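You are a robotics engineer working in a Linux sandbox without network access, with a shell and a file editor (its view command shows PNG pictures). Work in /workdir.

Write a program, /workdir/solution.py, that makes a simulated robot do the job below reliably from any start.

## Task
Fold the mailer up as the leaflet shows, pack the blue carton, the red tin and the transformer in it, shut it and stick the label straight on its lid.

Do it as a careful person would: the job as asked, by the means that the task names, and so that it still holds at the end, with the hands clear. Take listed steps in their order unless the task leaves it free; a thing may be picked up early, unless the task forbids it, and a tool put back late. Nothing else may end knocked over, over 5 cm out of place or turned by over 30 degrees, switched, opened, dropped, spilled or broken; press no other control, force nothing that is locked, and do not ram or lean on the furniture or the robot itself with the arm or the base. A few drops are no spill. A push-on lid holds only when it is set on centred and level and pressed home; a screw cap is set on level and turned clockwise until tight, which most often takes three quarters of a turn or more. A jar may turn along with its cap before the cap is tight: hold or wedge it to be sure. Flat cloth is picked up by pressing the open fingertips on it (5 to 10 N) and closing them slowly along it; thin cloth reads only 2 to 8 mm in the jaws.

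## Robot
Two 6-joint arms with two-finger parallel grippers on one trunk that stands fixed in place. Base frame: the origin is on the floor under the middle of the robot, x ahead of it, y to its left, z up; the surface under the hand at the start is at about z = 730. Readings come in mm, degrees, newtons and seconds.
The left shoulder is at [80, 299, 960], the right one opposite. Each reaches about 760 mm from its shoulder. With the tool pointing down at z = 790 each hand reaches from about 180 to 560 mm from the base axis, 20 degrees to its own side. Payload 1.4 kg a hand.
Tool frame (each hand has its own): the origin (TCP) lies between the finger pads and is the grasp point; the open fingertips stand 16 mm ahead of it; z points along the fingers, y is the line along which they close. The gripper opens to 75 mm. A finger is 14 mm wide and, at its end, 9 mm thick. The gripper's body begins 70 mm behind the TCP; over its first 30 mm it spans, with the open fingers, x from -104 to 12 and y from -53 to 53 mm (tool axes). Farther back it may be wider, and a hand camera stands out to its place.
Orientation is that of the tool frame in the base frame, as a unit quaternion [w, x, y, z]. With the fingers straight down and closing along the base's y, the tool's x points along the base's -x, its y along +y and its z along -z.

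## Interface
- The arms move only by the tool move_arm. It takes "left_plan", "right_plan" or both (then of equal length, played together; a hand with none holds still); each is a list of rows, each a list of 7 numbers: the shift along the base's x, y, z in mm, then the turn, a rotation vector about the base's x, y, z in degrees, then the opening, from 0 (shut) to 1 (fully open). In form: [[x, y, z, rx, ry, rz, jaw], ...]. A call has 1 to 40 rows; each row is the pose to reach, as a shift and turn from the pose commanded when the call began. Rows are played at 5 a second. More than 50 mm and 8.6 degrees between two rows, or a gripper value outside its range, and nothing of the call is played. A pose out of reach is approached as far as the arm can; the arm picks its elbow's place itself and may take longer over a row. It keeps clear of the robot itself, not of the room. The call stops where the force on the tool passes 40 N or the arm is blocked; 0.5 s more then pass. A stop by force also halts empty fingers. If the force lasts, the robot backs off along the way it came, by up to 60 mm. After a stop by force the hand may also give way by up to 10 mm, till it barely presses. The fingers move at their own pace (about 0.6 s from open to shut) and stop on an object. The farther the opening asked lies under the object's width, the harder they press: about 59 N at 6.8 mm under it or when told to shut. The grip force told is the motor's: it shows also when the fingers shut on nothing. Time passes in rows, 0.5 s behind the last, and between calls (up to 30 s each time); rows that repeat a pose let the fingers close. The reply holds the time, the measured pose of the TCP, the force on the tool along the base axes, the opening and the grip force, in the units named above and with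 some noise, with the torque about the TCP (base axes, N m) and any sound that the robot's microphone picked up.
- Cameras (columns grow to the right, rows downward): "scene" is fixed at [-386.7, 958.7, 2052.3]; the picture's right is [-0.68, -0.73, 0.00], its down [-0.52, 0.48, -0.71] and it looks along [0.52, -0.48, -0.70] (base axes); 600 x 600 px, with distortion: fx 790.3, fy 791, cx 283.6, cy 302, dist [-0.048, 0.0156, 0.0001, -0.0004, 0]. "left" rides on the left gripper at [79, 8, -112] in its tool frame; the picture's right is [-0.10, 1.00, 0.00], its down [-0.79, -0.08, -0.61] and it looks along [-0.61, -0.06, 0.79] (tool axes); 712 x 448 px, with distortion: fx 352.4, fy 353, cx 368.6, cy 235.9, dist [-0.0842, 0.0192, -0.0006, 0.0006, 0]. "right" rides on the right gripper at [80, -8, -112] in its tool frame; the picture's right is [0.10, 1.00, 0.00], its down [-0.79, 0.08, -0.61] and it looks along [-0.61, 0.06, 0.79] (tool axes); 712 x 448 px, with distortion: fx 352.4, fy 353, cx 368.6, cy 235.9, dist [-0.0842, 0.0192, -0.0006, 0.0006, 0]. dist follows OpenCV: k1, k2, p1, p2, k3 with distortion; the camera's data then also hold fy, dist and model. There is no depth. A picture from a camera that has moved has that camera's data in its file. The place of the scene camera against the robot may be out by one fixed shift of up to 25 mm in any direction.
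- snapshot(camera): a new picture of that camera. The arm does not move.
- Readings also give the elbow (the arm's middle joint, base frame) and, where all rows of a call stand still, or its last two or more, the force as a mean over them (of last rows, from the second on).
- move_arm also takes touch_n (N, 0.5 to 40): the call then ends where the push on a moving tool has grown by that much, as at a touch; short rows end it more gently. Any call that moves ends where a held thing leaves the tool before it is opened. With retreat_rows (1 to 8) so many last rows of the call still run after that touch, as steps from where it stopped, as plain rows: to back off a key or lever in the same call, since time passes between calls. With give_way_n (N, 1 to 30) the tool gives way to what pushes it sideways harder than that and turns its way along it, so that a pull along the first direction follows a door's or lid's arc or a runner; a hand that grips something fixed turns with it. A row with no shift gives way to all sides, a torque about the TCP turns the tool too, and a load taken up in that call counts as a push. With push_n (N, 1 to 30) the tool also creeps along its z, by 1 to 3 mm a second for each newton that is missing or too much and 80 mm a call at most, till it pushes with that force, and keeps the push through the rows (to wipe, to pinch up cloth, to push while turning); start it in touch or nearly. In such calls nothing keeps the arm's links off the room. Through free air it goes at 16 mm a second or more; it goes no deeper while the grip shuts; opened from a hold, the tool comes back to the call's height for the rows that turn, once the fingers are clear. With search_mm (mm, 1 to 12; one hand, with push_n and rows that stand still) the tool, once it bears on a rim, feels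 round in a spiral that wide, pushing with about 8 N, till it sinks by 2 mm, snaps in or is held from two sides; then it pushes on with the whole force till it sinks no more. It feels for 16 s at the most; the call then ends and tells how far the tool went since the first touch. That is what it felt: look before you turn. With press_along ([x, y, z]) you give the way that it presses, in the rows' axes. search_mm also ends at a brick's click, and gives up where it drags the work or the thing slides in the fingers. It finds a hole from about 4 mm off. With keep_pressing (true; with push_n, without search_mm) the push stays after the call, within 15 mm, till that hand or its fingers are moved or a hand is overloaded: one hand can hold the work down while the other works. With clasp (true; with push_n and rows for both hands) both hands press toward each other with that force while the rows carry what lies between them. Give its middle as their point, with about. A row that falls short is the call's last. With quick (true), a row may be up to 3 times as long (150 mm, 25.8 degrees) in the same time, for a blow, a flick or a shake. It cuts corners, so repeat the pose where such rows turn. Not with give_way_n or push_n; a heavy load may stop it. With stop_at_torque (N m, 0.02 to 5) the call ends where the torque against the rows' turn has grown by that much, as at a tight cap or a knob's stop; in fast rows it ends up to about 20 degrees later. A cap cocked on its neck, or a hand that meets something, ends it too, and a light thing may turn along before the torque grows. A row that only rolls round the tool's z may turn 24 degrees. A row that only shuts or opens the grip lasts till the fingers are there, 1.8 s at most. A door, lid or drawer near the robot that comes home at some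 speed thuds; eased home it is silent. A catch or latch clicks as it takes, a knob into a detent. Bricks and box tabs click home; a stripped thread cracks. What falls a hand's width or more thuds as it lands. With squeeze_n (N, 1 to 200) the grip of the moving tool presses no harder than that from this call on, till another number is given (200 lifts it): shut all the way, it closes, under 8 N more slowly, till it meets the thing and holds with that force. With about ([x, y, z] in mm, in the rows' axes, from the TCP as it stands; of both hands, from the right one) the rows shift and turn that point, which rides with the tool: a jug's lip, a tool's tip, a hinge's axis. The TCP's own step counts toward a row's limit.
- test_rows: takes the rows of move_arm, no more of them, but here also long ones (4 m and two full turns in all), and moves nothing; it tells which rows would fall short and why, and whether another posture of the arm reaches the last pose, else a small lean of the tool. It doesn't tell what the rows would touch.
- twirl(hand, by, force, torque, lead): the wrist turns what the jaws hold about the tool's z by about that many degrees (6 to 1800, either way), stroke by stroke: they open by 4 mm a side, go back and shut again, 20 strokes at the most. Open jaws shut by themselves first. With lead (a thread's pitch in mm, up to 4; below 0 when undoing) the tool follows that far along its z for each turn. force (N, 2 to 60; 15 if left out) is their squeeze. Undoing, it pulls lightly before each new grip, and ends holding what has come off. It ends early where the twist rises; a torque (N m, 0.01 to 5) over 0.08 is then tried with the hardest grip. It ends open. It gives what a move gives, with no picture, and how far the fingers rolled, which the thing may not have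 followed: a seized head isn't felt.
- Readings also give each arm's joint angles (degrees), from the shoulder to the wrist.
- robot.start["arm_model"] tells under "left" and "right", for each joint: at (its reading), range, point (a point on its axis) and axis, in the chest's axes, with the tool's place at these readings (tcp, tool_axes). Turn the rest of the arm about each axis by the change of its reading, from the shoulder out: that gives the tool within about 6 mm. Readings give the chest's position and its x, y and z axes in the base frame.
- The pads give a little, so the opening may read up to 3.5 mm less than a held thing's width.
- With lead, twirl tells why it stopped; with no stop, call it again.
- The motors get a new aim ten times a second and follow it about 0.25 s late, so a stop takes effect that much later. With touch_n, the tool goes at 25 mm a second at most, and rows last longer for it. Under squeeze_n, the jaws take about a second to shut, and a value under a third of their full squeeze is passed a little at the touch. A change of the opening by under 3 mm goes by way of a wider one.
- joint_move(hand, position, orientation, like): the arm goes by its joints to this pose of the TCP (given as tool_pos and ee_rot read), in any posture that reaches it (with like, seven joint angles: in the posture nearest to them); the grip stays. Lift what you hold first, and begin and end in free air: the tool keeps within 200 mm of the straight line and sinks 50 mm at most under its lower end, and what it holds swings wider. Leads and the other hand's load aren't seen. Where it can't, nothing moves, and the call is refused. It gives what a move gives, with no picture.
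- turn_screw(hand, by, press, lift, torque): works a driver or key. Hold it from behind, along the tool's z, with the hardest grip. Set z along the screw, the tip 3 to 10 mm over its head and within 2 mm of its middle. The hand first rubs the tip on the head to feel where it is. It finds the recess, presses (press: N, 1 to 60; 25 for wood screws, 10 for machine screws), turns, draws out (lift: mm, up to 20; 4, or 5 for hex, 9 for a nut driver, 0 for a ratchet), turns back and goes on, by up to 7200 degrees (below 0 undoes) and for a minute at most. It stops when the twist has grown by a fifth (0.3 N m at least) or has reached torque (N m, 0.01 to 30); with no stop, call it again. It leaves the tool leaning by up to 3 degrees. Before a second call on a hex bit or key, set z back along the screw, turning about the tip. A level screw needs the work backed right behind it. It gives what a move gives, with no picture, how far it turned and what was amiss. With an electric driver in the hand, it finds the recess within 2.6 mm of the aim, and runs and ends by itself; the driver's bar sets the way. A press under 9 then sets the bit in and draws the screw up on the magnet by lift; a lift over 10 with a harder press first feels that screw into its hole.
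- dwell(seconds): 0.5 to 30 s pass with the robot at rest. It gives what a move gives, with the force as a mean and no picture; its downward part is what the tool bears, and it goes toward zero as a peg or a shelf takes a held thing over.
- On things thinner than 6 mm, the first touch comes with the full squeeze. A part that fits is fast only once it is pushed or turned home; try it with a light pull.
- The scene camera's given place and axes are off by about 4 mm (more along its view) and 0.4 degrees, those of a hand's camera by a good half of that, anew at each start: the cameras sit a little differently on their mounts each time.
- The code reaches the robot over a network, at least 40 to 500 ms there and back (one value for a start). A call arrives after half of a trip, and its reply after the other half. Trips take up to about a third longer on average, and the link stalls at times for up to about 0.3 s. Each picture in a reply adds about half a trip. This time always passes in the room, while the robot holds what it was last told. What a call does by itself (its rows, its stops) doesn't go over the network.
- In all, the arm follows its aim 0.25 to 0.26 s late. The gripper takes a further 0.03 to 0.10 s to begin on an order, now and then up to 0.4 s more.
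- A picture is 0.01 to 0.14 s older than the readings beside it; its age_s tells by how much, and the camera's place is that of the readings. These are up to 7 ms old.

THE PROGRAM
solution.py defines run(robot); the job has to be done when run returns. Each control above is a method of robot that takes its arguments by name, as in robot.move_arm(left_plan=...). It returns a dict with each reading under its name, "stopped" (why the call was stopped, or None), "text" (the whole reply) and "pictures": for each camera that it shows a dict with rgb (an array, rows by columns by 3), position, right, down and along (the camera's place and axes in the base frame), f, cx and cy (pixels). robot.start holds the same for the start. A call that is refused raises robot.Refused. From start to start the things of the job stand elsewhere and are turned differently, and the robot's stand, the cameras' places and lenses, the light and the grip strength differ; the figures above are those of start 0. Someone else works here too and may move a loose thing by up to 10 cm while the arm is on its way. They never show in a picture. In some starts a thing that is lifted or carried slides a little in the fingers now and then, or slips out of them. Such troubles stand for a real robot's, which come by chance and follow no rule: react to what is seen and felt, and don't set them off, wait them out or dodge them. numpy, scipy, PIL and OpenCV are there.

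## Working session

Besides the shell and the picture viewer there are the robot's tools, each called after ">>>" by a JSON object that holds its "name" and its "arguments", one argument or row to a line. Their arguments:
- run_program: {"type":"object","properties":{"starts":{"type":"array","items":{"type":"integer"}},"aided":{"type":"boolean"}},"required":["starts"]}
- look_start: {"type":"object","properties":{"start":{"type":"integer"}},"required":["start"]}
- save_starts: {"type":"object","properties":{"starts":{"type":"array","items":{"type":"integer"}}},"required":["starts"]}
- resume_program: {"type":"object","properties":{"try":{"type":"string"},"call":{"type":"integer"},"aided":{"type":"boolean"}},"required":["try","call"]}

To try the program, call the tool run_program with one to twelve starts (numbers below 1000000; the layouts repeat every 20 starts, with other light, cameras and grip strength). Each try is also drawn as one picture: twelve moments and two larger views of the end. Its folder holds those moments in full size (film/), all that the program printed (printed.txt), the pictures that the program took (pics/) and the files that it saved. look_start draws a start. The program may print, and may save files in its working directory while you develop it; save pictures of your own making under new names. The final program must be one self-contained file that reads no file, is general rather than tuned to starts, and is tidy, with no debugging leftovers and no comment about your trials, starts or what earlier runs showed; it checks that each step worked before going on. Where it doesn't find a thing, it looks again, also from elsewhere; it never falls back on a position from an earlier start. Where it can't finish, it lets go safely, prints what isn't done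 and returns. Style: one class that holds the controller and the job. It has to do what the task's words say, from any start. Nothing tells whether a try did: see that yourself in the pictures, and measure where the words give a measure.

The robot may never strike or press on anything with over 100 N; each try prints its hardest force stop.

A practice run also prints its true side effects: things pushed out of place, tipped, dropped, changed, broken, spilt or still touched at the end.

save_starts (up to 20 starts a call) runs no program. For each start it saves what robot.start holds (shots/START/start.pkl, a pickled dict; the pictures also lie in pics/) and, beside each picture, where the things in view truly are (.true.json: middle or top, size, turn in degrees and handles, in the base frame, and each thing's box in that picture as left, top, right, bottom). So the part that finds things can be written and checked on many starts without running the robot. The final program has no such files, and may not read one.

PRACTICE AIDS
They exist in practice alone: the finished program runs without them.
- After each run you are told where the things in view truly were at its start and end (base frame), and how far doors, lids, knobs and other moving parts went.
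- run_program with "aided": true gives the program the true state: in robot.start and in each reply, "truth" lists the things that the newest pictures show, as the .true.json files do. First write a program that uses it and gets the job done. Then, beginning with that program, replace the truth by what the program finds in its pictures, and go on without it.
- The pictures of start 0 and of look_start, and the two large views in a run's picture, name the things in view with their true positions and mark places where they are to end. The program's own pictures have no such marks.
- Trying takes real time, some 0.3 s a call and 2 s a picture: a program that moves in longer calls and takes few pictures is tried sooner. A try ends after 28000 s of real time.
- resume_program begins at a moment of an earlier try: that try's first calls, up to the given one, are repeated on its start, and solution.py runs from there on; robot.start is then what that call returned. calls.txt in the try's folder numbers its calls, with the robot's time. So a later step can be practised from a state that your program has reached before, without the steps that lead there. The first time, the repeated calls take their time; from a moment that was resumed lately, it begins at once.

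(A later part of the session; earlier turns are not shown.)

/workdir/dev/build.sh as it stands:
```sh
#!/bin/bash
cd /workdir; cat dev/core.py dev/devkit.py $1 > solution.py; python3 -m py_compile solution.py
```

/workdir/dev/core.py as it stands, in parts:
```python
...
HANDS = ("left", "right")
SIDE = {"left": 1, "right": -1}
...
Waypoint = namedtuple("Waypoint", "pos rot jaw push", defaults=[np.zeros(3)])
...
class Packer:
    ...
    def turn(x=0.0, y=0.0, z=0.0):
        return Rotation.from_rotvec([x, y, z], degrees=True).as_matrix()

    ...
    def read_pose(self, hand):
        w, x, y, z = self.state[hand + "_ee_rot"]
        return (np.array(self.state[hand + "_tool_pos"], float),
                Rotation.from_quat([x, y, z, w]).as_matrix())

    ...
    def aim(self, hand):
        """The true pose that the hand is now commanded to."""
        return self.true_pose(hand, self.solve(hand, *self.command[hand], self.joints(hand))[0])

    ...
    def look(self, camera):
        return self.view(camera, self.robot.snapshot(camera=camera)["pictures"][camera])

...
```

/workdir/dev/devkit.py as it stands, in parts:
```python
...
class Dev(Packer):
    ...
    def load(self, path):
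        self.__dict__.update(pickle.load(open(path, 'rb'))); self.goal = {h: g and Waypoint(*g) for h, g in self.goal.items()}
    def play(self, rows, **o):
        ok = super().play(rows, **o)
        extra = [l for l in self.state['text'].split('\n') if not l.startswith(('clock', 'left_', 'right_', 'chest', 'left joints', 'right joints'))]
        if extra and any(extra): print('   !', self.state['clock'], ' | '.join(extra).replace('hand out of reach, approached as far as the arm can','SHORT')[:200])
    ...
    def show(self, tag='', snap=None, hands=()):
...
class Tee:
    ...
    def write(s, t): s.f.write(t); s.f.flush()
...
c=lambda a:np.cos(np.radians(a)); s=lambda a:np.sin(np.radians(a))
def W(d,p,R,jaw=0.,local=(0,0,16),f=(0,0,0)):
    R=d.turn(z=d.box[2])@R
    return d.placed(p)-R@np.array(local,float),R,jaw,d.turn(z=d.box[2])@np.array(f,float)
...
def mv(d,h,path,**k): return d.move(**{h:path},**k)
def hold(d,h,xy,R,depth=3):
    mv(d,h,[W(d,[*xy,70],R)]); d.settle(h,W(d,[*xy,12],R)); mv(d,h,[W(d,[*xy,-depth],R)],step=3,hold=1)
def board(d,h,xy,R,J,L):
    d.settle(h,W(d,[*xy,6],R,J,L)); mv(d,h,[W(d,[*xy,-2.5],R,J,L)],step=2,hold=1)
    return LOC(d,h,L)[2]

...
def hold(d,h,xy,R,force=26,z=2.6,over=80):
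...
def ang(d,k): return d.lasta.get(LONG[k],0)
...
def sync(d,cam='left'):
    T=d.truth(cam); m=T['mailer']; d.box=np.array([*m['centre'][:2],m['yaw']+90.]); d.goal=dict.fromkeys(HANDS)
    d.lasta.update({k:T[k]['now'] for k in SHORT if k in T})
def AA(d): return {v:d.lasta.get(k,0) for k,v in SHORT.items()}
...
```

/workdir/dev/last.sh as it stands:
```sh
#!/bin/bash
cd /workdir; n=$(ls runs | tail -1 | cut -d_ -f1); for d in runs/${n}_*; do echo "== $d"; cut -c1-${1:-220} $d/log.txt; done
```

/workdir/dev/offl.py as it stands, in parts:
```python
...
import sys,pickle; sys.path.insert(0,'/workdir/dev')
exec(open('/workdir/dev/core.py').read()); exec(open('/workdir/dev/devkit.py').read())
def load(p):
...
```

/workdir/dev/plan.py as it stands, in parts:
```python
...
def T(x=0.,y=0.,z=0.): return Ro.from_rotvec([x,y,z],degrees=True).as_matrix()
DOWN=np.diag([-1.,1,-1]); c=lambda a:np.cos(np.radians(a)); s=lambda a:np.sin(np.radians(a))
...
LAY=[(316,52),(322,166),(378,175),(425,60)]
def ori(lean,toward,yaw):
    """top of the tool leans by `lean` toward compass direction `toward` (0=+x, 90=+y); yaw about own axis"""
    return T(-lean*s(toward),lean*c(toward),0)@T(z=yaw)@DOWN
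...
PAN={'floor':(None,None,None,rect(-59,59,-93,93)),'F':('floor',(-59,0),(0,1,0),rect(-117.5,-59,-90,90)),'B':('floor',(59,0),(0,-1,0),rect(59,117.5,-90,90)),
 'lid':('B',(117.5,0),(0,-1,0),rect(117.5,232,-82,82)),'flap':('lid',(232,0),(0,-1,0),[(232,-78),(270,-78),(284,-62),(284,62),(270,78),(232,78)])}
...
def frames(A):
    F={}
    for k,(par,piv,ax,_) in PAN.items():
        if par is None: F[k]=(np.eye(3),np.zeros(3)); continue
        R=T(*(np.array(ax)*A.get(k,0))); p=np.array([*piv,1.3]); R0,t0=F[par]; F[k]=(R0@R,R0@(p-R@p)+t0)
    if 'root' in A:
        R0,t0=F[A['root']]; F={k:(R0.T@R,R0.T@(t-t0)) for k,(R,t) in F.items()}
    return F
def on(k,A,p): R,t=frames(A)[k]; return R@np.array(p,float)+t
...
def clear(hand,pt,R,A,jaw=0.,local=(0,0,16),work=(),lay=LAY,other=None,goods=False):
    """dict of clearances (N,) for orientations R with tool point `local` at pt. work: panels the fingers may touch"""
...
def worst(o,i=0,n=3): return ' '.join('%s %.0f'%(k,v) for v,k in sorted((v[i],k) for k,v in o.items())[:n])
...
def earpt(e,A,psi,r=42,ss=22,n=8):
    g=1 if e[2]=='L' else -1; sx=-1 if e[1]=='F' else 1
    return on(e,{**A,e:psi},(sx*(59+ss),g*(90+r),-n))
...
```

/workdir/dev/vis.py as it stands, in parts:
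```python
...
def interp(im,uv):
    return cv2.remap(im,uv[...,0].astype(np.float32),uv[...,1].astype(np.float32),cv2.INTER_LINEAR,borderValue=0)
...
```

```bash
cd /workdir; cat > dev/p9.py <<'E'
from plan import *
import sys,itertools
e=sys.argv[1]; h='right' if e[2]=='R' else 'left'; w=e[1]; g=1 if h=='left' else -1; sx=1 if w=='B' else -1
PAN[e]=(*PAN[e][:3],[(sx*x,g*y) for x,y in [(90,90),(115.5,90),(113.5,120),(99.5,146),(90,146)]])
G=list(itertools.product(range(-40,21,5),range(20,61,5),range(30,151,15)))
R=np.array([T(y=p)@ori(l,90 if g>0 else 270,y) for p,l,y in G])
for psi in (-8,15,30,45,60,75,90,120,155):
  best=[]
  for wd in (0,25,50,75):
    tot={}
    for B in ((72,90) if 0<psi<100 else (72,82)):
        A={'F':78,'B':76,'eF'+e[2]:90}; A[w]=B; A[e]=psi
        pt=earpt(e,A,psi,r=46,ss=15,n=4.5)
        if wd and psi>80: continue
        for k,v in clear(h,pt,R,A,wd/75,(0,-sx*(wd/2+3.75)*(1 if wd or psi<80 else 0),14),work={e:-1},lay=[LAY[0],LAY[2],LAY[3]]).items(): tot[k]=np.minimum(tot.get(k,999),v)
    if not tot: continue
    sc=np.min(list(tot.values()),0); i=sc.argmax(); print(psi,wd,G[i],worst(tot,i))
E
cd dev; time python3 p9.py eBR
```

```text
-8 0 (-40, 40, 135) joint 3 eBR 3 iR 5
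-8 25 (5, 60, 60) eBR 7 board 9 feeder 10
-8 50 (20, 60, 75) eBR 9 wR 13 board 13
-8 75 (15, 60, 60) wR 9 eBR 9 feeder 21
15 0 (20, 55, 60) feeder 5 eBR 5 wR 7
15 25 (10, 60, 60) eBR 12 feeder 18 wR 18
15 50 (20, 60, 75) eBR 13 wR 15 board 18
15 75 (20, 60, 75) eBR 13 wR 17 tR 22
30 0 (20, 60, 60) eBR 8 feeder 10 wR 17
30 25 (-5, 60, 45) wR 13 eBR 14 board 17
30 50 (20, 60, 75) eBR 15 wR 16 board 18
30 75 (20, 60, 75) eBR 15 wR 15 oR 22
45 0 (20, 60, 60) eBR 11 wR 12 board 17
45 25 (-20, 55, 30) eBR 14 wR 14 board 21
45 50 (-15, 60, 30) eFR 15 wR 16 eBR 16
45 75 (0, 60, 60) eBR 14 wR 16 eFR 17
60 0 (0, 60, 30) eBR 12 feeder 13 wR 15
60 25 (-30, 50, 30) eBR 13 eFR 13 board 14
60 50 (0, 60, 60) wR 11 board 14 eFR 15
60 75 (-5, 55, 75) eBR 9 wR 10 board 12
75 0 (-5, 60, 135) eBR 12 iR 13 board 16
75 25 (10, 50, 135) eBR 9 oR 10 boardf 15
75 50 (20, 50, 135) board 9 oR 9 eBR 9
75 75 (-20, 60, 30) eFR 10 wR 13 eBR 18
90 0 (-5, 60, 135) eBR 14 iR 16 eFR 16
120 0 (-10, 55, 90) board 12 eBR 12 wR 13
155 0 (-20, 20, 105) eBR 11 eFR 13 lid 15
real	0m24.084s
user	0m20.519s
sys	0m3.639s
```

```bash
cd /workdir; cat >> dev/plan.py <<'E'
def rots(P):
    """(N,3) rows of pitch (about y, + = top toward +x), lean (about x, + = top toward +y), yaw"""
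    P=np.atleast_2d(P); return Ro.from_euler('YXZ',P*[1,-1,1],degrees=True).as_matrix()@DOWN
def rot(*p): return rots(p)[0]
def cem(hand,keys,x0,steps,sd=15,n=90,it=14,cap=20,smooth=.01,lay=(LAY[0],LAY[1],LAY[2],LAY[3]),free=None,show=True,**kw):
    """keys: parameter values of the keyframes; steps: (u,pt,A,opts); returns keyframe (pitch,lean,yaw) rows"""
    rng=np.random.default_rng(0); mu=np.array(x0,float); sg=np.full(mu.shape,float(sd))*(1 if free is None else np.array(free)); best=(1e9,mu)
    def ev(X):
        cost=smooth*(np.diff(X,axis=1)**2).sum((1,2))/10; outs=[]
        for u,pt,A,*o in steps:
            wt=np.array([np.interp(u,keys,e) for e in np.eye(len(keys))]); k2=dict(kw,**(o[0] if o else {}))
            R=rots(np.einsum('k,nkj->nj',wt,X)); R=k2.pop('pre',np.eye(3))@R; out=clear(hand,pt,R,A,lay=lay,**k2); outs.append(out)
            cost=cost+sum(np.maximum(cap-v,0)**3 for v in out.values())/100
        return cost,outs
    for _ in range(it):
        X=mu+sg*rng.standard_normal((n,*mu.shape)); X[0]=best[1]; X[1]=mu; cost,_=ev(X); o=np.argsort(cost); el=X[o[:n//7]]
        best=(cost[o[0]],X[o[0]]); sg=.5*sg+.5*np.sqrt(((el-mu)**2).mean(0)); mu=el.mean(0)
    X=np.round(best[1]); cost,outs=ev(X[None]); print('cost %.0f'%cost[0],{k:tuple(int(v) for v in x) for k,x in zip(keys,X)})
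    if show:
        seen={}
        for st,o in zip(steps,outs):
            for k,v in o.items(): seen.setdefault(st[0],{})[k]=np.minimum(seen.get(st[0],{}).get(k,999),v)
        print('  '+' | '.join('%s: %s'%(u,worst(o,0,2)) for u,o in seen.items()))
    return X
E
cat > dev/p9.py <<'E'
from plan import *
import sys
e=sys.argv[1]; h='right' if e[2]=='R' else 'left'; w=e[1]; g=1 if h=='left' else -1; sx=1 if w=='B' else -1
PAN[e]=(*PAN[e][:3],[(sx*x,g*y) for x,y in [(90,90),(115.5,90),(113.5,120),(99.5,146),(90,146)]])
steps=[]
for psi in (-8,20,40,60,80,100,130,155):
    wd=np.interp(psi,[25,85],[70 if w=='B' else 30,0])
    for B in ((72,90) if 0<psi<110 else (72,82)):
        A={'F':78,'B':76}; A[w]=B; A[e]=psi
        if w=='B': A['eF'+e[2]]=88
        steps.append((psi,earpt(e,A,psi,r=46,ss=15,n=4.5),A,dict(jaw=wd/75,local=(0,-sx*(wd/2+3.75),14))))
x0={'eBR':[(12,-57,70),(3,-57,70),(-14,-55,85),(-25,-30,100)],'eFR':[(-10,-51,90),(-10,-51,90),(-4,-51,90),(-4,-45,90)],
    'eBL':[(8,30,88),(0,30,88),(-10,30,75),(-25,26,65)],'eFL':[(-10,30,88),(-10,30,88),(-4,30,75),(0,26,70)]}[e]
cem(h,[-8,40,90,155],x0,steps,work={e:-1},sd=10,it=12,n=60,lay=[LAY[0],LAY[1],LAY[3]])
E
cd dev; export OMP_NUM_THREADS=1 OPENBLAS_NUM_THREADS=1; time ( (for e in eBR eFR; do python3 p9.py $e; done > /tmp/a) & (for e in eBL eFL; do python3 p9.py $e; done >/tmp/b); wait); cat /tmp/a /tmp/b
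```

```text
cost 225 {-8: (22, -62, 74), 40: (-2, -60, 49), 90: (-18, -49, 89), 155: (-14, -20, 126)}
  -8: eBR 9 board 17 | 20: eBR 13 wR 14 | 40: wR 13 eBR 16 | 60: wR 7 board 9 | 80: eBR 8 board 13 | 100: eFR 2 eBR 8 | 130: eFR 10 eBR 12 | 155: eBR 13 lid 14
cost 148 {-8: (-17, -38, 85), 40: (-18, -53, 98), 90: (-2, -52, 72), 155: (6, -47, 75)}
  -8: eFR 5 shelf 15 | 20: eFR 9 joint 18 | 40: eFR 12 joint 18 | 60: eFR 9 board 14 | 80: eFR 9 board 14 | 100: eFR 10 board 19 | 130: eFR 13 lid 24 | 155: eFR 14 F 20
cost 150 {-8: (22, 30, 80), 40: (18, 35, 87), 90: (-16, 33, 72), 155: (-35, 37, 63)}
  -8: eBL 8 wL 14 | 20: eBL 10 wL 18 | 40: eBL 13 wL 16 | 60: eBL 12 oL 20 | 80: eBL 13 wL 14 | 100: eFL 10 eBL 15 | 130: eFL 8 iL 16 | 155: wL 6 eFL 10
cost 71 {-8: (-18, 35, 79), 40: (-20, 34, 93), 90: (1, 37, 97), 155: (8, 36, 82)}
  -8: eFL 7 board 16 | 20: eFL 11 board 18 | 40: eFL 13 board 16 | 60: eFL 13 iL 18 | 80: eFL 14 iL 18 | 100: eFL 15 iL 16 | 130: eFL 14 iL 22 | 155: eFL 13 wL 17
real	0m13.566s
user	0m24.968s
sys	0m1.373s
```

```bash
cd /workdir; sed -i "s/if w=='B': A\['eF'+e\[2\]\]=88/if w=='F': A['eB'+e[2]]=88/; s/((72,90) if 0<psi<110 else (72,82))/((72,87) if 0<psi<110 else (70,80))/; s/130,155):/125,150):/; s/\[-8,40,90,155\]/[-8,40,90,150]/; s/it=12,n=60/it=20,n=80,smooth=.2/" dev/p9.py
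cd dev; export OMP_NUM_THREADS=1 OPENBLAS_NUM_THREADS=1; time ( (for e in eBR eFR; do python3 p9.py $e; done > /tmp/a) & (for e in eBL eFL; do python3 p9.py $e; done >/tmp/b); wait); cat /tmp/a /tmp/b
```

```text
cost 146 {-8: (20, -62, 68), 40: (4, -62, 57), 90: (-19, -50, 82), 150: (-24, -48, 90)}
  -8: eBR 9 feeder 16 | 20: eBR 14 wR 19 | 40: eBR 16 board 19 | 60: board 9 wR 9 | 80: eBR 9 board 12 | 100: eBR 10 eFR 14 | 125: eBR 14 eFR 15 | 150: wR 15 eBR 18
cost 171 {-8: (-16, -41, 86), 40: (-20, -53, 93), 90: (-3, -53, 78), 150: (5, -53, 74)}
  -8: eFR 4 shelf 15 | 20: eFR 8 joint 17 | 40: eFR 11 joint 17 | 60: eFR 9 board 14 | 80: eFR 9 board 13 | 100: eFR 11 eBR 14 | 125: eFR 14 eBR 18 | 150: eFR 15 iR 18
cost 71 {-8: (25, 36, 96), 40: (17, 38, 94), 90: (-9, 36, 87), 150: (-24, 29, 85)}
  -8: eBL 8 joint 17 | 20: eBL 11 tL 20 | 40: eBL 13 board 17 | 60: eBL 13 iL 18 | 80: eBL 14 wL 19 | 100: eBL 15 iL 16 | 125: eBL 16 iL 21 | 150: wL 16 eBL 17
cost 83 {-8: (-19, 36, 76), 40: (-17, 35, 86), 90: (-2, 38, 93), 150: (6, 37, 90)}
  -8: eFL 7 board 15 | 20: eFL 11 board 19 | 40: eFL 13 board 18 | 60: eFL 13 board 18 | 80: eFL 14 eBL 17 | 100: eBL 14 eFL 15 | 125: eFL 15 eBL 21 | 150: eFL 13 iL 18
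real	0m24.327s
user	0m41.899s
sys	0m5.384s
```

```bash
cd /workdir; cat >> dev/plan.py <<'E'
EARS={'eBR':{-8:(20,-60,68),40:(2,-60,60),90:(-19,-50,82),150:(-24,-48,90)},'eFR':{-8:(-16,-48,86),40:(-18,-52,90),90:(-3,-52,80),150:(5,-52,76)},
      'eBL':{-8:(24,36,92),40:(17,38,94),90:(-9,36,87),150:(-24,29,85)},'eFL':{-8:(-19,36,78),40:(-17,35,86),90:(-2,38,90),150:(6,37,90)}}
def key(K,u): return rot(*[np.interp(u,list(K),[v[j] for v in K.values()]) for j in range(3)])
def earpose(e,A,psi,r=46,ss=15):
    sx=1 if e[1]=='B' else -1; w=np.interp(psi,[25,85],[70 if sx>0 else 30,0])
    return earpt(e,A,psi,r=r,ss=ss,n=4.5),key(EARS[e],psi),w/75,(0,-sx*(w/2+3.75),14)
def rollpose(g,a,x0=0,gap=0):
    """a: 0..90 = the chain's rise, 90..270 = the roll"""
    k='L' if g>0 else 'R'; o=min(a,90); phi=a-o; A={'o'+k:o,'t'+k:phi/2,'i'+k:phi/2}
    u=np.interp(a,[22,55,90,240,270],[57,38,40,42,40]); n=np.interp(a,[22,55],[1.5,-4.5])
    lam=np.interp(a,[8,28,90,180,225,255,270],[2,35,30,30,17,5,0])
    R=rot(-np.interp(a,[0,120],[16,22 if g>0 else 18]),g*lam,0)
    tip=on('i'+k,A,(x0,g*(158.5+u),n))
    w=np.interp(a,[110,150],[0,1])*np.clip(((94.3+gap-g*tip[1])-3.75*c(lam)+np.interp(a,[150,200],[12,0]))/c(lam),0,75)
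    edge=np.interp(a,[22,55],[1,0])
    return tip,R,w/75,(7*edge,-g*(w/2+3.75+3.75*edge),12+4*edge),A
E
cat > dev/p10.py <<'E'
from plan import *
for h,g,k,oh,op,oR in (('right',-1,'R','left',(0,45,3),ori(20,120,70)),('left',1,'L','right',(0,-45,3),ori(30,240,75))):
    A0={'F':75,'B':75,'eF'+k:88,'eB'+k:88}
    print(h,'holder',worst(clear(oh,op,oR,{'F':85,'B':85,'eFR':90,'eBR':90,'eFL':90,'eBL':90},work={'floor':1}),0,4))
    for e in ('eB'+k,'eF'+k):
        print(e,[int(clear(h,*earpose(e,A0,p)[:2],A0,*earpose(e,A0,p)[2:],other=(oh,op,oR,0))['arm'][0]) for p in (0,60,90,120,150)])
    for a in (0,25,55,90,120,150,180,210,240,270):
        p,R,J,L,A=rollpose(g,a)
        print(a,p,'%.0f'%(J*75),worst(clear(h,p,R,{**A0,'B':80,**A},J,L,work={'i'+k:-1},other=(oh,op,oR,0)),0,5))
E
cd dev; python3 p10.py
```

```text
right holder eFL -2 wL -1 eBL 0 lid 1
eBR [139, 106, 69, 47, 31]
eFR [110, 96, 74, 51, 31]
0 [   0.  -215.5    1.5] 0 iR 5 shelf 20 boardf 24 wR 40 feeder 54
25 [   0.  -202.6   52. ] 0 iR 13 shelf 26 joint 50 feeder 59 tR 63
55 [   0.  -157.1   82.8] 0 iR 2 shelf 33 tR 40 oR 47 joint 52
90 [  0.  -98.8 106.8] 0 iR 13 wR 35 flap 37 tR 39 lid 45
120 [  0.  -76.  104.4] 8 iR 14 flap 28 wR 29 tR 32 lid 36
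150 [  0.  -57.1  91.3] 53 iR 14 wR 15 oR 17 tR 18 flap 20
180 [  0.  -46.9  70.5] 57 wR -0 oR 10 eBR 11 lid 13 iR 14
210 [  0.  -48.   47.5] 46 wR 2 oR 6 eBR 7 lid 9 iR 14
240 [  0.  -60.2  28.1] 31 wR 4 oR 6 eBR 7 lid 9 eFR 9
270 [  0.  -80.2  19.8] 10 iR -16 oR 6 eBR 7 lid 7 eFR 8
left holder F 7 floor 12 eFR 12 eBR 20
eBL [123, 105, 78, 47, 15]
eFL [122, 98, 84, 58, 41]
0 [  0.  215.5   1.5] 0 iL 5 shelf 20 boardf 24 wL 40 joint 47
25 [  0.  202.6  52. ] 0 iL 13 shelf 24 joint 55 tL 63 boardf 66
55 [  0.  157.1  82.8] 0 iL 2 shelf 28 tL 40 oL 46 joint 50
90 [  0.   98.8 106.8] 0 iL 13 tL 39 wL 40 flap 43 shelf 45
120 [  0.   76.  104.4] 8 iL 14 tL 32 wL 35 flap 37 shelf 38
150 [ 0.  57.1 91.3] 53 iL 14 oL 18 tL 18 wL 22 eBL 22
180 [ 0.  46.9 70.5] 57 wL 6 oL 10 eBL 11 iL 13 shelf 16
210 [ 0.  48.  47.5] 46 oL 6 eBL 7 wL 8 shelf 11 iL 14
240 [ 0.  60.2 28.1] 31 shelf 6 oL 6 eBL 7 eFL 10 wL 11
270 [ 0.  80.2 19.8] 10 iL -16 shelf 3 oL 6 arm 6 eBL 7
```

```bash
cd /workdir; sed -i 's/R=rot(-np.interp(a,\[0,120\],\[16,22 if g>0 else 18\]),g\*lam,0)/R=rot(-np.interp(a,[0,120],[16,23]),g*lam,0)/; s/def rollpose(g,a,x0=0,gap=0)/def rollpose(g,a,x0=-6,gap=0)/' dev/plan.py
cat >> dev/devkit.py <<'E'
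from plan import rot
def fold_ear(d,h,e,top=150):
    A={'F':ang(d,'F'),'B':ang(d,'B')}; g=SIDE[h]
    def P(psi,k=1,r=46,up=0,jaw=None):
        Rf=frames({**A,e:psi})[e][0]; p,R,J,L=earpose(e,A,psi,r)
        return W(d,p+[0,0,up],R,J if jaw is None else jaw,L,k*np.interp(psi,[0,20,160],[0,1.5,2.5])*Rf[:,2])
    mv(d,h,[P(-6,0,85,80),P(-6,0,80,8),P(-10,0)]); d.show('at',hands=[h])
    for part in ((0,10,20,32,45),(60,75,90),(102,114,126,138,top)):
        mv(d,h,[P(a) for a in part],hold=1); d.show('%s %d'%(e,part[-1]),hands=[h])
        if ang(d,e)<part[-1]-35: d.look('left'); d.look('right'); d.look('scene'); raise RuntimeError('jam')
    mv(d,h,[P(135,.5),P(120,.2),P(100,0),P(80,0,jaw=0),P(80,0,jaw=0)]); p,R=d.aim(h); mv(d,h,[(p+[-10,45*g,15],R,0)]); d.show('rel',hands=[h])
def roll(d,h):
    g=SIDE[h]; k='L' if g>0 else 'R'
    def P(a,s=1,gap=0,jaw=None):
        p,R,J,L,A=rollpose(g,a,gap=gap); n=frames(A)['i'+k][0][:,2]
        f=np.array([0,-g*np.interp(a,[0,10,25,55,90],[5,4,3.5,2,0]),0])+n*np.interp(a,[25,60,100,120,240,265],[0,1,2,3,3,0])
        return W(d,p-[0,0,np.interp(a,[0,25,55],[2.5,3,0])],R,J if jaw is None else jaw,L,f*s)
    R=d.turn(y=-16)@d.turn(x=-2*g)@DOWN; L=(7,-7.5*g,16)
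    S=lambda y,z,f=0:W(d,[-6,g*y,z],R,0,L,(0,-g*f,0))
    mv(d,h,[S(200,110),S(222,60)]); z0=board(d,h,(-6,222*g),R,0,L)
    mv(d,h,[S(222,z0-1),S(215,z0-1,5),S(215,z0-1,5)]+[S(93+122.6*c(a),z0+122.6*s(a)-a/8,5) for a in (2,5,10,16)],step=10); d.show('first',hands=[h])
    mv(d,h,[S(214,15,3),S(220,4),S(223,2),S(223,z0-2.5)],hold=1); d.show('down')
    mv(d,h,[S(221,z0-1),S(215,z0-1,5)]+[S(93+122.6*c(a),z0+122.6*s(a)-1.5,5) for a in (2,5)],step=10)
    for part in ((9,14,20),(26,32,40),(48,56,70),(80,90),(105,120,135),(150,165,180),(195,210,225),(240,252,262)):
        mv(d,h,[P(q) for q in part],step=12); d.show('%s'%(part[-1],),hands=[h])
        if ang(d,'o'+k)<min(part[-1],90)-35: raise RuntimeError('lost')
        if part[-1] in (180,262): d.look('scene'); d.look(h)
    mv(d,h,[P(270,jaw=.15),P(270,jaw=0)],hold=4); d.show('squeezed w%.1f'%d.state[h+'_width'],hands=[h])
    p,R,J,f=P(270,jaw=.3); mv(d,h,[(p,R,J),(p,R,J),(p-90*R[:,2],R,J)]); d.show('off')
E
cat > dev/e19.py <<'E'
def main(robot):
    d = Dev(robot,'/workdir/runs/041_start9/s77.pkl'); sync(d); print(d.box,AA(d))
    hold(d,'left',(0,45),ori(20,120,70),over=130); d.show('held',hands=['left'])
    for e in ('eBR','eFR'): fold_ear(d,'right',e)
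    roll(d,'right'); d.look('left'); d.look('right')
E
dev/build.sh dev/e19.py
```

```text
(no output)
```

>>> {"name": "resume_program", "arguments": {
  "try": "041_start9",
  "call": 77,
  "aided": true
}}

```text
start 9: the program ran to its end; ended at 171 s after 11 calls; force stops 1, the hardest at 52 N; side effects: spares box is still touched; spares box right front ear is still touched; picture: runs/045_start9/film.png
truly, at the start (base frame, mm): mailer middle [324.0, 65.0, 742.0], turned -90.0 degrees; blue carton middle [545.0, 303.0, 752.0], turned 91.0 degrees; mailer inside top [328.0, 65.0, 744.0], turned -90.0 degrees; red tin middle [370.0, 329.0, 751.0], turned -144.0 degrees; transformer middle [545.0, 369.0, 752.0], turned 177.0 degrees; label middle [492.0, -210.0, 816.0], turned -90.0 degrees; mailer right front ear middle [237.0, -51.0, 742.0], turned to -0.0 degrees (shut 90.0, open 0.0); mailer right outer wall middle [324.0, -58.0, 742.0], turned to 0.0 degrees (shut 90.0, open 0.0); mailer right wall top middle [324.0, -90.0, 742.0], turned to -0.0 degrees (shut 90.0, open 0.0); mailer right inner wall middle [324.0, -122.0, 742.0], turned to -0.0 degrees (shut 90.0, open 0.0); mailer left inner wall middle [324.0, 252.0, 742.0], turned to -0.0 degrees (shut 90.0, open 0.0); mailer front wall middle [236.0, 65.0, 742.0], turned to 0.0 degrees (shut 90.0, open 0.0); mailer left wall top middle [324.0, 220.0, 742.0], turned to -0.0 degrees (shut 90.0, open 0.0); mailer right back ear middle [411.0, -51.0, 742.0], turned to 0.0 degrees (shut 90.0, open 0.0); mailer left outer wall middle [324.0, 187.0, 742.0], turned to 0.0 degrees (shut 90.0, open 0.0); packing board middle [394.0, 65.0, 735.0], turned -90.0 degrees
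truly, at the end (base frame, mm): mailer middle [333.0, 57.0, 742.0], turned -87.0 degrees; blue carton middle [545.0, 303.0, 752.0], turned 91.0 degrees; mailer inside top [337.0, 58.0, 744.0], turned -87.0 degrees; red tin middle [370.0, 329.0, 751.0], turned -144.0 degrees; transformer middle [545.0, 369.0, 752.0], turned 177.0 degrees; label middle [492.0, -210.0, 816.0], turned -90.0 degrees; mailer right front ear middle [299.0, -53.0, 769.0], turned to 43.6 degrees (shut 90.0, open 0.0); mailer right outer wall middle [339.0, -65.0, 742.0], turned to -0.0 degrees (shut 90.0, open 0.0); mailer right wall top middle [341.0, -97.0, 743.0], turned to 1.5 degrees (shut 90.0, open 0.0); mailer right inner wall middle [343.0, -129.0, 743.0], turned to -0.0 degrees (shut 90.0, open 0.0); mailer front wall middle [276.0, 54.0, 771.0], turned to 93.3 degrees (shut 90.0, open 0.0); packing board middle [394.0, 65.0, 735.0], turned -90.0 degrees; mailer left outer wall middle [327.0, 180.0, 743.0], turned to 0.6 degrees (shut 90.0, open 0.0); mailer right back ear middle [386.0, -36.0, 778.0], turned to 75.8 degrees (shut 90.0, open 0.0); mailer back wall middle [404.0, 61.0, 769.0], turned to 64.6 degrees (shut 90.0, open 0.0); mailer left front ear middle [270.0, 170.0, 770.0], turned to -0.1 degrees (shut 90.0, open 0.0)
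truly, parts that move: mailer right front ear turns from 90 (shut) to 0 (open) degrees: -0 at the start, -1.2 to 46.2 on the way, 43.6 at the end; mailer right outer wall turns from 90 (shut) to 0 (open) degrees: 0 at the start, 0 to 0.2 on the way, -0 at the end; mailer right wall top turns from 90 (shut) to 0 (open) degrees: -0 at the start, -0 to 1.5 on the way, 1.5 at the end; mailer right inner wall turns from 90 (shut) to 0 (open) degrees: -0 at the start, -0 to -0 on the way, -0 at the end; mailer left inner wall turns from 90 (shut) to 0 (open) degrees: -0 at the start, -0 to -0 on the way, 0 at the end; mailer front wall turns from 90 (shut) to 0 (open) degrees: 0 at the start, 0 to 93.3 on the way, 93.3 at the end; mailer left wall top turns from 90 (shut) to 0 (open) degrees: -0 at the start, -0 to 1 on the way, 1 at the end; mailer right back ear turns from 90 (shut) to 0 (open) degrees: 0 at the start, 0 to 148.4 on the way, 75.8 at the end
```

```bash
cd /workdir; dev/last.sh
```

```text
== runs/045_start9
[333.  58.   3.] {'F': 77.8, 'B': 72.9, 'lid': 1.5, 'flap': 0, 'wL': 0.6, 'wR': 0.7, 'eFL': -0.1, 'eFR': -1.2, 'eBL': -1.2, 'eBR': 0.8, 'oL': 0.6, 'tL': 1.0, 'iL': 0.0, 'oR': 0.4, 'tR': -0.0, 'iR': -0.0}
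  hold [ 0.3 47.9 -0.8] [-2.7, 4.4, 22.1]
held #79 M(333,58,742) y3 t0  l err[-0.2 -2.9  1.4] F[-2.7  4.4 22.1]
at #80  r err[ 0.4  0.2 -1.9] F[-0.4 -0.5  1.4]
eBR 45 #81 M(333,57,742) y3 t0 B=73.9 eBR=56.8 r err[ 2.  -1.5 -1.1] F[ 0.  -0.2 -1.8]
eBR 90 #82 B=72.1 eBR=97.6 r err[ 4.3 -3.  -0.4] F[ 1.5  0.  -1.3]
eBR 150 #83 B=64.7 eBR=148 r err[-2.5  1.  -2.3] F[-1.5 -2.4  0.5]
rel #85 eBR=75.9 r err[-0.2 -0.8  0.9] F[ 2.6 -0.3 -1.6]
at #86  r err[-0.1 -0.9 -0.3] F[-0.2  0.1 -2. ]
eFR 45 #87 F=82.8 eFR=46.2 r err[ 0.5  0.6 -0.3] F[-1.7 -1.7  1.4]
   ! 171.3 stops so far: 1, the hardest at 52 N | stopped in row 5 (right hand): the force on the tool passed its limit at 52 N (the readings are from after the stop); the commanded pose is now the measured one
ABORT #88 F=93.3 eFR=43.6 tR=1.5 l err[-1.1 -0.9 -0.8] F[-0.7  4.3  6.8] r err[ 7.8 33.4  6.3] F[ 0.2 -9.8 10. ]
lution.py", line 507, in run
    try: main(robot)
  File "solution.py", line 699, in main
    for e in ('eBR','eFR'): fold_ear(d,'right',e)
  File "solution.py", line 675, in fold_ear
    mv(d,h,[P(a) for a in part],hold=1); d.show('%s %d'%(e,part[-1]),hands=[h])
  File "solution.py", line 519, in mv
    def mv(d,h,path,**k): return d.move(**{h:path},**k)
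  File "solution.py", line 172, in move
    if not self.play(rows[:40], **options):
  File "solution.py", line 598, in play2
    ok=_play(self,rows,**o)
  File "solution.py", line 476, in play
    if not ok and getattr(self,'strict',True) and 'touch_n' not in o: self.show('ABORT', hands=HANDS); raise RuntimeError('stop')
RuntimeError: stop

real 49 s
```

```bash
cd /workdir; sed -i 's/    return earpt(e,A,psi,r=r,ss=ss,n=4.5),key/    return earpt(e,A,psi,r=r,ss=np.interp(psi,[0,70,100,150],[12,20,20,14]),n=4.5),key/' dev/plan.py
cat > dev/e19.py <<'E'
def main(robot):
    d = Dev(robot,'/workdir/runs/041_start9/s77.pkl'); sync(d); print(d.box,AA(d))
    hold(d,'left',(-34,45),ori(20,120,70),over=130); d.show('held',hands=['left'])
    for e in ('eBR','eFR'): fold_ear(d,'right',e,155)
    roll(d,'right'); d.look('left'); d.look('right')
E
dev/build.sh dev/e19.py
```

```text
(no output)
```

>>> {"name": "resume_program", "arguments": {
  "try": "041_start9",
  "call": 77,
  "aided": true
}}

```text
start 9: the program ran to its end; ended at 197 s after 26 calls; force stops 0; side effects: spares box is still touched; picture: runs/046_start9/film.png
truly, at the start (base frame, mm): mailer middle [324.0, 65.0, 742.0], turned -90.0 degrees; blue carton middle [545.0, 303.0, 752.0], turned 91.0 degrees; mailer inside top [328.0, 65.0, 744.0], turned -90.0 degrees; red tin middle [370.0, 329.0, 751.0], turned -144.0 degrees; transformer middle [545.0, 369.0, 752.0], turned 177.0 degrees; label middle [492.0, -210.0, 816.0], turned -90.0 degrees; mailer right front ear middle [237.0, -51.0, 742.0], turned to -0.0 degrees (shut 90.0, open 0.0); mailer right outer wall middle [324.0, -58.0, 742.0], turned to 0.0 degrees (shut 90.0, open 0.0); mailer right wall top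 middle [324.0, -90.0, 742.0], turned to -0.0 degrees (shut 90.0, open 0.0); mailer right inner wall middle [324.0, -122.0, 742.0], turned to -0.0 degrees (shut 90.0, open 0.0); mailer left inner wall middle [324.0, 252.0, 742.0], turned to -0.0 degrees (shut 90.0, open 0.0); mailer front wall middle [236.0, 65.0, 742.0], turned to 0.0 degrees (shut 90.0, open 0.0); mailer left wall top middle [324.0, 220.0, 742.0], turned to -0.0 degrees (shut 90.0, open 0.0); mailer right back ear middle [411.0, -51.0, 742.0], turned to 0.0 degrees (shut 90.0, open 0.0); mailer left outer wall middle [324.0, 187.0, 742.0], turned to 0.0 degrees (shut 90.0, open 0.0); packing board middle [394.0, 65.0, 735.0], turned -90.0 degrees
truly, at the end (base frame, mm): mailer middle [333.0, 56.0, 742.0], turned -87.0 degrees; blue carton middle [545.0, 303.0, 752.0], turned 91.0 degrees; mailer inside top [337.0, 56.0, 744.0], turned -87.0 degrees; red tin middle [370.0, 329.0, 751.0], turned -144.0 degrees; transformer middle [545.0, 369.0, 752.0], turned 177.0 degrees; label middle [492.0, -210.0, 816.0], turned -90.0 degrees; mailer front wall middle [266.0, 53.0, 770.0], turned to 73.9 degrees (shut 90.0, open 0.0); mailer left front ear middle [261.0, 169.0, 769.0], turned to -0.1 degrees (shut 90.0, open 0.0); mailer right front ear middle [297.0, -37.0, 776.0], turned to 87.3 degrees (shut 90.0, open 0.0); mailer left outer wall middle [327.0, 179.0, 743.0], turned to 0.6 degrees (shut 90.0, open 0.0); mailer right back ear middle [384.0, -36.0, 778.0], turned to 79.3 degrees (shut 90.0, open 0.0); mailer right inner wall middle [343.0, -127.0, 758.0], turned to 2.3 degrees (shut 90.0, open 0.0); mailer right wall top middle [342.0, -98.0, 744.0], turned to 24.3 degrees (shut 90.0,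 open 0.0); packing board middle [394.0, 65.0, 735.0], turned -90.0 degrees; mailer right outer wall middle [340.0, -66.0, 742.0], turned to 0.0 degrees (shut 90.0, open 0.0); mailer back wall middle [403.0, 60.0, 769.0], turned to 67.5 degrees (shut 90.0, open 0.0)
truly, parts that move: mailer right front ear turns from 90 (shut) to 0 (open) degrees: -0 at the start, -1.2 to 169.4 on the way, 87.3 at the end; mailer right outer wall turns from 90 (shut) to 0 (open) degrees: 0 at the start, 0 to 11.7 on the way, 0 at the end; mailer right wall top turns from 90 (shut) to 0 (open) degrees: -0 at the start, -0 to 45.4 on the way, 24.3 at the end; mailer right inner wall turns from 90 (shut) to 0 (open) degrees: -0 at the start, -0 to 16.9 on the way, 2.3 at the end; mailer left inner wall turns from 90 (shut) to 0 (open) degrees: -0 at the start, -0 to -0 on the way, 0 at the end; mailer front wall turns from 90 (shut) to 0 (open) degrees: 0 at the start, 0 to 79.8 on the way, 73.9 at the end; mailer left wall top turns from 90 (shut) to 0 (open) degrees: -0 at the start, -0 to 1 on the way, 1 at the end; mailer right back ear turns from 90 (shut) to 0 (open) degrees: 0 at the start, 0 to 155 on the way, 79.3 at the end
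```

```bash
cd /workdir; dev/last.sh
```

```text
== runs/046_start9
[333.  58.   3.] {'F': 77.8, 'B': 72.9, 'lid': 1.5, 'flap': 0, 'wL': 0.6, 'wR': 0.7, 'eFL': -0.1, 'eFR': -1.2, 'eBL': -1.2, 'eBR': 0.8, 'oL': 0.6, 'tL': 1.0, 'iL': 0.0, 'oR': 0.4, 'tR': -0.0, 'iR': -0.0}
  hold [-33.5  47.8  -0.5] [-3.8, 6.0, 24.0]
held #79 M(333,58,742) y3 t0  l err[-0.5 -2.8  1.2] F[-3.8  6.  24. ]
at #80 M(333,57,742) y3 t0 eBR=1.6 r err[ 0.4 -1.  -3.4] F[-1.  -1.2  1.5]
eBR 45 #81 eBR=56.5 r err[ 1.9 -1.2 -0.7] F[ 1.9 -1.5 -1.2]
eBR 90 #82 B=70.2 eBR=97.4 r err[ 3.9 -2.7 -0.2] F[ 1.8 -0.7 -0.8]
eBR 155 #83 B=67.5 eBR=155 r err[-3.1  1.1 -2.5] F[-1.4 -0.9  1.4]
rel #85 eBR=79.4 r err[-0.1 -0.4  0.7] F[ 2.3  1.4 -1.9]
at #86  r err[ 1.1 -0.7 -0.3] F[-0.7 -1.9  2.3]
eFR 45 #87 F=79.8 eFR=48 r err[0.9 1.2 0.9] F[-2.1 -0.6  0.6]
eFR 90 #88 F=74.3 eFR=99.5 r err[-2.2 -2.7 -2.5] F[-0.3 -0.8  0.3]
eFR 155 #89 eFR=169 r err[ 5.5 -0.4 -1.1] F[2.1 0.6 1.7]
rel #91 eFR=87.3 r err[-1.7  0.5  1.9] F[ 1.9  1.  -1.7]
first #98 M(333,56,742) y3 t0 oR=8.7 tR=6.7 iR=6 r err[-0.5 -1.5 -0.1] F[-0.2 -4.  -0.9]
down #99 oR=0 tR=0.9 iR=1
20 #101 oR=11.7 tR=8.8 iR=7.9 r err[ 0.1  0.4 -0.2] F[ 2.5 -0.7 -1.8]
40 #102 oR=9.8 tR=45.4 iR=16.9 r err[-3.3 -1.9 -1.1] F[ 2.6 -2.3 -0.8]
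70 #103 oR=0 tR=24.3 iR=2.3 r err[ 0.1 -5.6 -2.1] F[ 0.4  0.  -0.7]
Traceback (most recent call last):
  File "solution.py", line 507, in run
    try: main(robot)
  File "solution.py", line 700, in main
    roll(d,'right'); d.look('left'); d.look('right')
  File "solution.py", line 692, in roll
    if ang(d,'o'+k)<min(part[-1],90)-35: raise RuntimeError('lost')
RuntimeError: lost

real 90 s
```

```bash
cd /workdir; cat >> dev/plan.py <<'E'
def rollpose(g,o,phi,x0=-6,gap=0):
    k='L' if g>0 else 'R'; t=min(90,phi*.75); A={'o'+k:o,'t'+k:t,'i'+k:phi-t}; a=o+phi
    lam=np.interp(a,[60,130,180,225,255,270],[42,32,30,17,5,0])
    R=rot(-np.interp(a,[0,120],[16,23]),g*lam,0)
    tip=on('i'+k,A,(x0,g*(158.5+np.interp(a,[130,240,270],[38,42,40])),-4.5))
    w=np.interp(a,[125,160],[0,1])*np.clip(((94.3+gap-g*tip[1])-3.75*c(lam)+np.interp(a,[150,200],[12,0]))/c(lam),0,75)
    return tip,R,w/75,(0,-g*(w/2+3.75),12),A
E
cat >> dev/devkit.py <<'E'
def chain_tip(o,t,i): return 93+58.5*c(o)+7*c(o+t)+57.1*c(o+t+i), 58.5*s(o)+7*s(o+t)+57.1*s(o+t+i)
def crease_side(d,h):
    g=SIDE[h]
    R=d.turn(y=-16)@d.turn(x=-2*g)@DOWN; L=(7,-7.5*g,16)
    S=lambda y,z,f=0:W(d,[-6,g*y,z],R,0,L,(0,-g*f,0))
    mv(d,h,[S(200,110),S(222,60)]); z0=board(d,h,(-6,222*g),R,0,L)
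    def T(o,t,i,f=5,sink=1.5):
        y,z=chain_tip(o,t,i); return S(y,z0+z-sink,f)
    mv(d,h,[S(222,z0-1),S(215,z0-1,5),S(215,z0-1,5),T(1,1,1),T(3,3,2),T(5,5,4),T(8,7,6)],step=10); d.show('first',hands=[h])
    mv(d,h,[S(214,15,3),S(220,4),S(223,2),S(223,z0-2.5)],hold=1); d.show('down')
    mv(d,h,[S(221,z0-1),S(215,z0-1,5),T(1,1,1),T(3,3,2),T(5,5,4),T(7,10,7),T(8,20,10,4,2.5),T(8,33,12,4,3),T(8,48,14,3,3)],step=10,hold=4); d.show('second',hands=[h])
    mv(d,h,[T(5,38,8,1,3),T(0,27,2,0,3),S(225,22)],step=10); d.show('back',hands=[h])
def roll(d,h):
    g=SIDE[h]; k='L' if g>0 else 'R'
    def P(o,phi,s=1,gap=0,jaw=None,out=0):
        p,R,J,L,A=rollpose(g,o,phi,gap=gap); n=frames(A)['i'+k][0][:,2]
        return W(d,p+[0,g*out,0],R,J if jaw is None else jaw,L,n*np.interp(o+phi,[30,60,130,240,265],[0,2,2.5,3,0]))
    mv(d,h,[P(-7,40,out=40),P(-7,40,out=10)]); d.show('under',hands=[h])
    for part in (((-5,40),(5,40),(18,40)),((32,40),(46,40),(60,40)),((75,40),(88,42),(90,55)),((90,72),(90,90)),((90,105),(90,120),(90,135)),((90,150),(90,162),(90,172))):
        mv(d,h,[P(*q) for q in part],step=12); d.show('%s'%(part[-1],),hands=[h])
        if ang(d,'o'+k)<min(part[-1][0],90)-35: raise RuntimeError('lost')
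        if part[-1][1] in (90,172): d.look('scene'); d.look(h)
    mv(d,h,[P(90,180,jaw=.15),P(90,180,jaw=0)],hold=4); d.show('squeezed w%.1f'%d.state[h+'_width'],hands=[h])
    p,R,J,f=P(90,180,jaw=.3); mv(d,h,[(p,R,J),(p,R,J),(p-90*R[:,2],R,J)]); d.show('off')
E
cat > dev/e19.py <<'E'
def main(robot):
    d = Dev(robot,'/workdir/runs/046_start9/s91.pkl')
    crease_side(d,'right'); roll(d,'right'); d.look('left'); d.look('right')
E
dev/build.sh dev/e19.py; cd dev; python3 -c "
from plan import *
for o,phi in ((-7,40),(20,40),(90,55),(90,90),(90,120)):
    p,R,J,L,A=rollpose(-1,o,phi); print(p,J*75,worst(clear('right',p,R,{'F':75,'B':70,'eFR':88,'eBR':88,**A,'oR':max(o,0)},J,L,work={'iR':-1}),0,4))"
```

```text
[  -6.  -192.5   12.7] 0.0 iR 5 shelf 16 boardf 20 board 33
[  -6.  -176.5   56.7] 0.0 iR 6 shelf 14 tR 40 joint 41
[ -6.  -60.1  91.9] 28.76216784966821 tR 10 iR 14 oR 16 shelf 18
[ -6.  -46.7  68.3] 56.73937862196933 shelf 9 oR 10 eBR 12 iR 13
[ -6.  -47.7  44.4] 46.308321211318344 shelf 3 oR 6 eBR 8 eFR 10
```

>>> {"name": "resume_program", "arguments": {
  "try": "046_start9",
  "call": 91,
  "aided": true
}}

```text
start 9: the program ran to its end; ended at 176 s after 1 calls; force stops 0; side effects: spares box is still touched; picture: runs/047_start9/film.png
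truly, at the start (base frame, mm): mailer middle [324.0, 65.0, 742.0], turned -90.0 degrees; blue carton middle [545.0, 303.0, 752.0], turned 91.0 degrees; mailer inside top [328.0, 65.0, 744.0], turned -90.0 degrees; red tin middle [370.0, 329.0, 751.0], turned -144.0 degrees; transformer middle [545.0, 369.0, 752.0], turned 177.0 degrees; label middle [492.0, -210.0, 816.0], turned -90.0 degrees; mailer right front ear middle [237.0, -51.0, 742.0], turned to -0.0 degrees (shut 90.0, open 0.0); mailer right outer wall middle [324.0, -58.0, 742.0], turned to 0.0 degrees (shut 90.0, open 0.0); mailer right wall top middle [324.0, -90.0, 742.0], turned to -0.0 degrees (shut 90.0, open 0.0); mailer right inner wall middle [324.0, -122.0, 742.0], turned to -0.0 degrees (shut 90.0, open 0.0); mailer left inner wall middle [324.0, 252.0, 742.0], turned to -0.0 degrees (shut 90.0, open 0.0); mailer front wall middle [236.0, 65.0, 742.0], turned to 0.0 degrees (shut 90.0, open 0.0); mailer left wall top middle [324.0, 220.0, 742.0], turned to -0.0 degrees (shut 90.0, open 0.0); mailer right back ear middle [411.0, -51.0, 742.0], turned to 0.0 degrees (shut 90.0, open 0.0); mailer left outer wall middle [324.0, 187.0, 742.0], turned to 0.0 degrees (shut 90.0, open 0.0); packing board middle [394.0, 65.0, 735.0], turned -90.0 degrees
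truly, at the end (base frame, mm): mailer middle [333.0, 57.0, 742.0], turned -87.0 degrees; blue carton middle [545.0, 303.0, 752.0], turned 91.0 degrees; mailer inside top [337.0, 57.0, 744.0], turned -87.0 degrees; red tin middle [370.0, 329.0, 751.0], turned -144.0 degrees; transformer middle [545.0, 369.0, 752.0], turned 177.0 degrees; label middle [492.0, -210.0, 816.0], turned -90.0 degrees; mailer front wall middle [265.0, 53.0, 770.0], turned to 71.7 degrees (shut 90.0, open 0.0); mailer right inner wall middle [342.0, -130.0, 743.0], turned to -0.0 degrees (shut 90.0, open 0.0); mailer right wall top middle [341.0, -98.0, 743.0], turned to -0.0 degrees (shut 90.0, open 0.0); mailer right outer wall middle [339.0, -66.0, 743.0], turned to 0.2 degrees (shut 90.0, open 0.0); mailer left front ear middle [259.0, 169.0, 769.0], turned to -0.1 degrees (shut 90.0, open 0.0); mailer right front ear middle [294.0, -43.0, 777.0], turned to 73.4 degrees (shut 90.0, open 0.0); mailer left outer wall middle [327.0, 179.0, 743.0], turned to 0.6 degrees (shut 90.0, open 0.0); packing board middle [394.0, 65.0, 735.0], turned -90.0 degrees; mailer right back ear middle [384.0, -36.0, 778.0], turned to 79.2 degrees (shut 90.0, open 0.0); mailer back wall middle [403.0, 60.0, 769.0], turned to 67.2 degrees (shut 90.0, open 0.0)
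truly, parts that move: mailer right front ear turns from 90 (shut) to 0 (open) degrees: -0 at the start, -1.2 to 144.3 on the way, 73.4 at the end; mailer right outer wall turns from 90 (shut) to 0 (open) degrees: 0 at the start, 0 to 0.2 on the way, 0.2 at the end; mailer right wall top turns from 90 (shut) to 0 (open) degrees: -0 at the start, -0 to -0 on the way, -0 at the end; mailer right inner wall turns from 90 (shut) to 0 (open) degrees: -0 at the start, -0 to -0 on the way, -0 at the end; mailer left inner wall turns from 90 (shut) to 0 (open) degrees: -0 at the start, -0 to -0 on the way, 0 at the end; mailer front wall turns from 90 (shut) to 0 (open) degrees: 0 at the start, 0 to 79.7 on the way, 71.7 at the end; mailer left wall top turns from 90 (shut) to 0 (open) degrees: -0 at the start, -0 to 1 on the way, 1 at the end; mailer right back ear turns from 90 (shut) to 0 (open) degrees: 0 at the start, 0 to 154.8 on the way, 79.2 at the end
```

```bash
cd /workdir; dev/last.sh
```

```text
== runs/047_start9

  File "solution.py", line 519, in mv
    def mv(d,h,path,**k): return d.move(**{h:path},**k)
  File "solution.py", line 172, in move
    if not self.play(rows[:40], **options):
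  File "solution.py", line 598, in play2
    ok=_play(self,rows,**o)
  File "solution.py", line 473, in play
    ok = super().play(rows, **o)
  File "solution.py", line 205, in play
    self.state = self.robot.move_arm(**plans, **options)
  File "solution.py", line 457, in g
    return f(**kw)
    return self._answer()
Refused: row 1 steps farther than a row can; nothing moved

real 0 s
```

```bash
cd /workdir; tail -32 runs/046_start9/calls.txt | cut -c1-150; tail -5 runs/047_start9/calls.txt | cut -c1-150
```

```text
72 130.7 s move_arm
73 139.3 s dwell
74 139.5 s snapshot
75 143.0 s move_arm
76 146.6 s move_arm
77 146.7 s snapshot
78 146.9 s snapshot
79 152.6 s move_arm
80 156.9 s move_arm
81 158.7 s move_arm
82 160.8 s move_arm
83 162.6 s move_arm
84 164.5 s move_arm
85 165.5 s move_arm
86 167.7 s move_arm
87 169.6 s move_arm
88 171.6 s move_arm
89 173.4 s move_arm
90 175.1 s move_arm
91 176.1 s move_arm
92 179.9 s move_arm
93 181.2 s move_arm
94 182.2 s move_arm
95 183.2 s move_arm
96 184.3 s move_arm
97 185.9 s move_arm
98 188.6 s move_arm
99 190.2 s move_arm
100 191.9 s move_arm
101 193.5 s move_arm
102 195.2 s move_arm
103 197.2 s move_arm
87 169.5 s move_arm
88 170.9 s move_arm
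89 172.7 s move_arm
90 174.3 s move_arm
91 175.3 s move_arm
```

```bash
cd /workdir; sed -i 's/w=np.interp(psi,\[25,85\],\[70 if sx>0 else 30,0\])/w=np.interp(psi,[25,85,100,115],[70 if sx>0 else 30,10,10,0])/' dev/plan.py
python3 - <<'E'
s=open('/workdir/dev/devkit.py').read()
s=s.replace("""self.goal = {h: g and Waypoint(*g) for h, g in self.goal.items()}
    def play""","""self.goal = {h: g and Waypoint(*g) for h, g in self.goal.items()}
        for h in HANDS:
            if np.linalg.norm(self.command[h][0] - self.read_pose(h)[0]) > (25 if self.state[h + '_wrist_force'][2] > 12 else 6): self.command[h] = self.read_pose(h); self.goal[h] = None; print('RESYNC', h)
    def play""")
open('/workdir/dev/devkit.py','w').write(s)
E
dev/build.sh dev/e19.py
```

```text
(no output)
```

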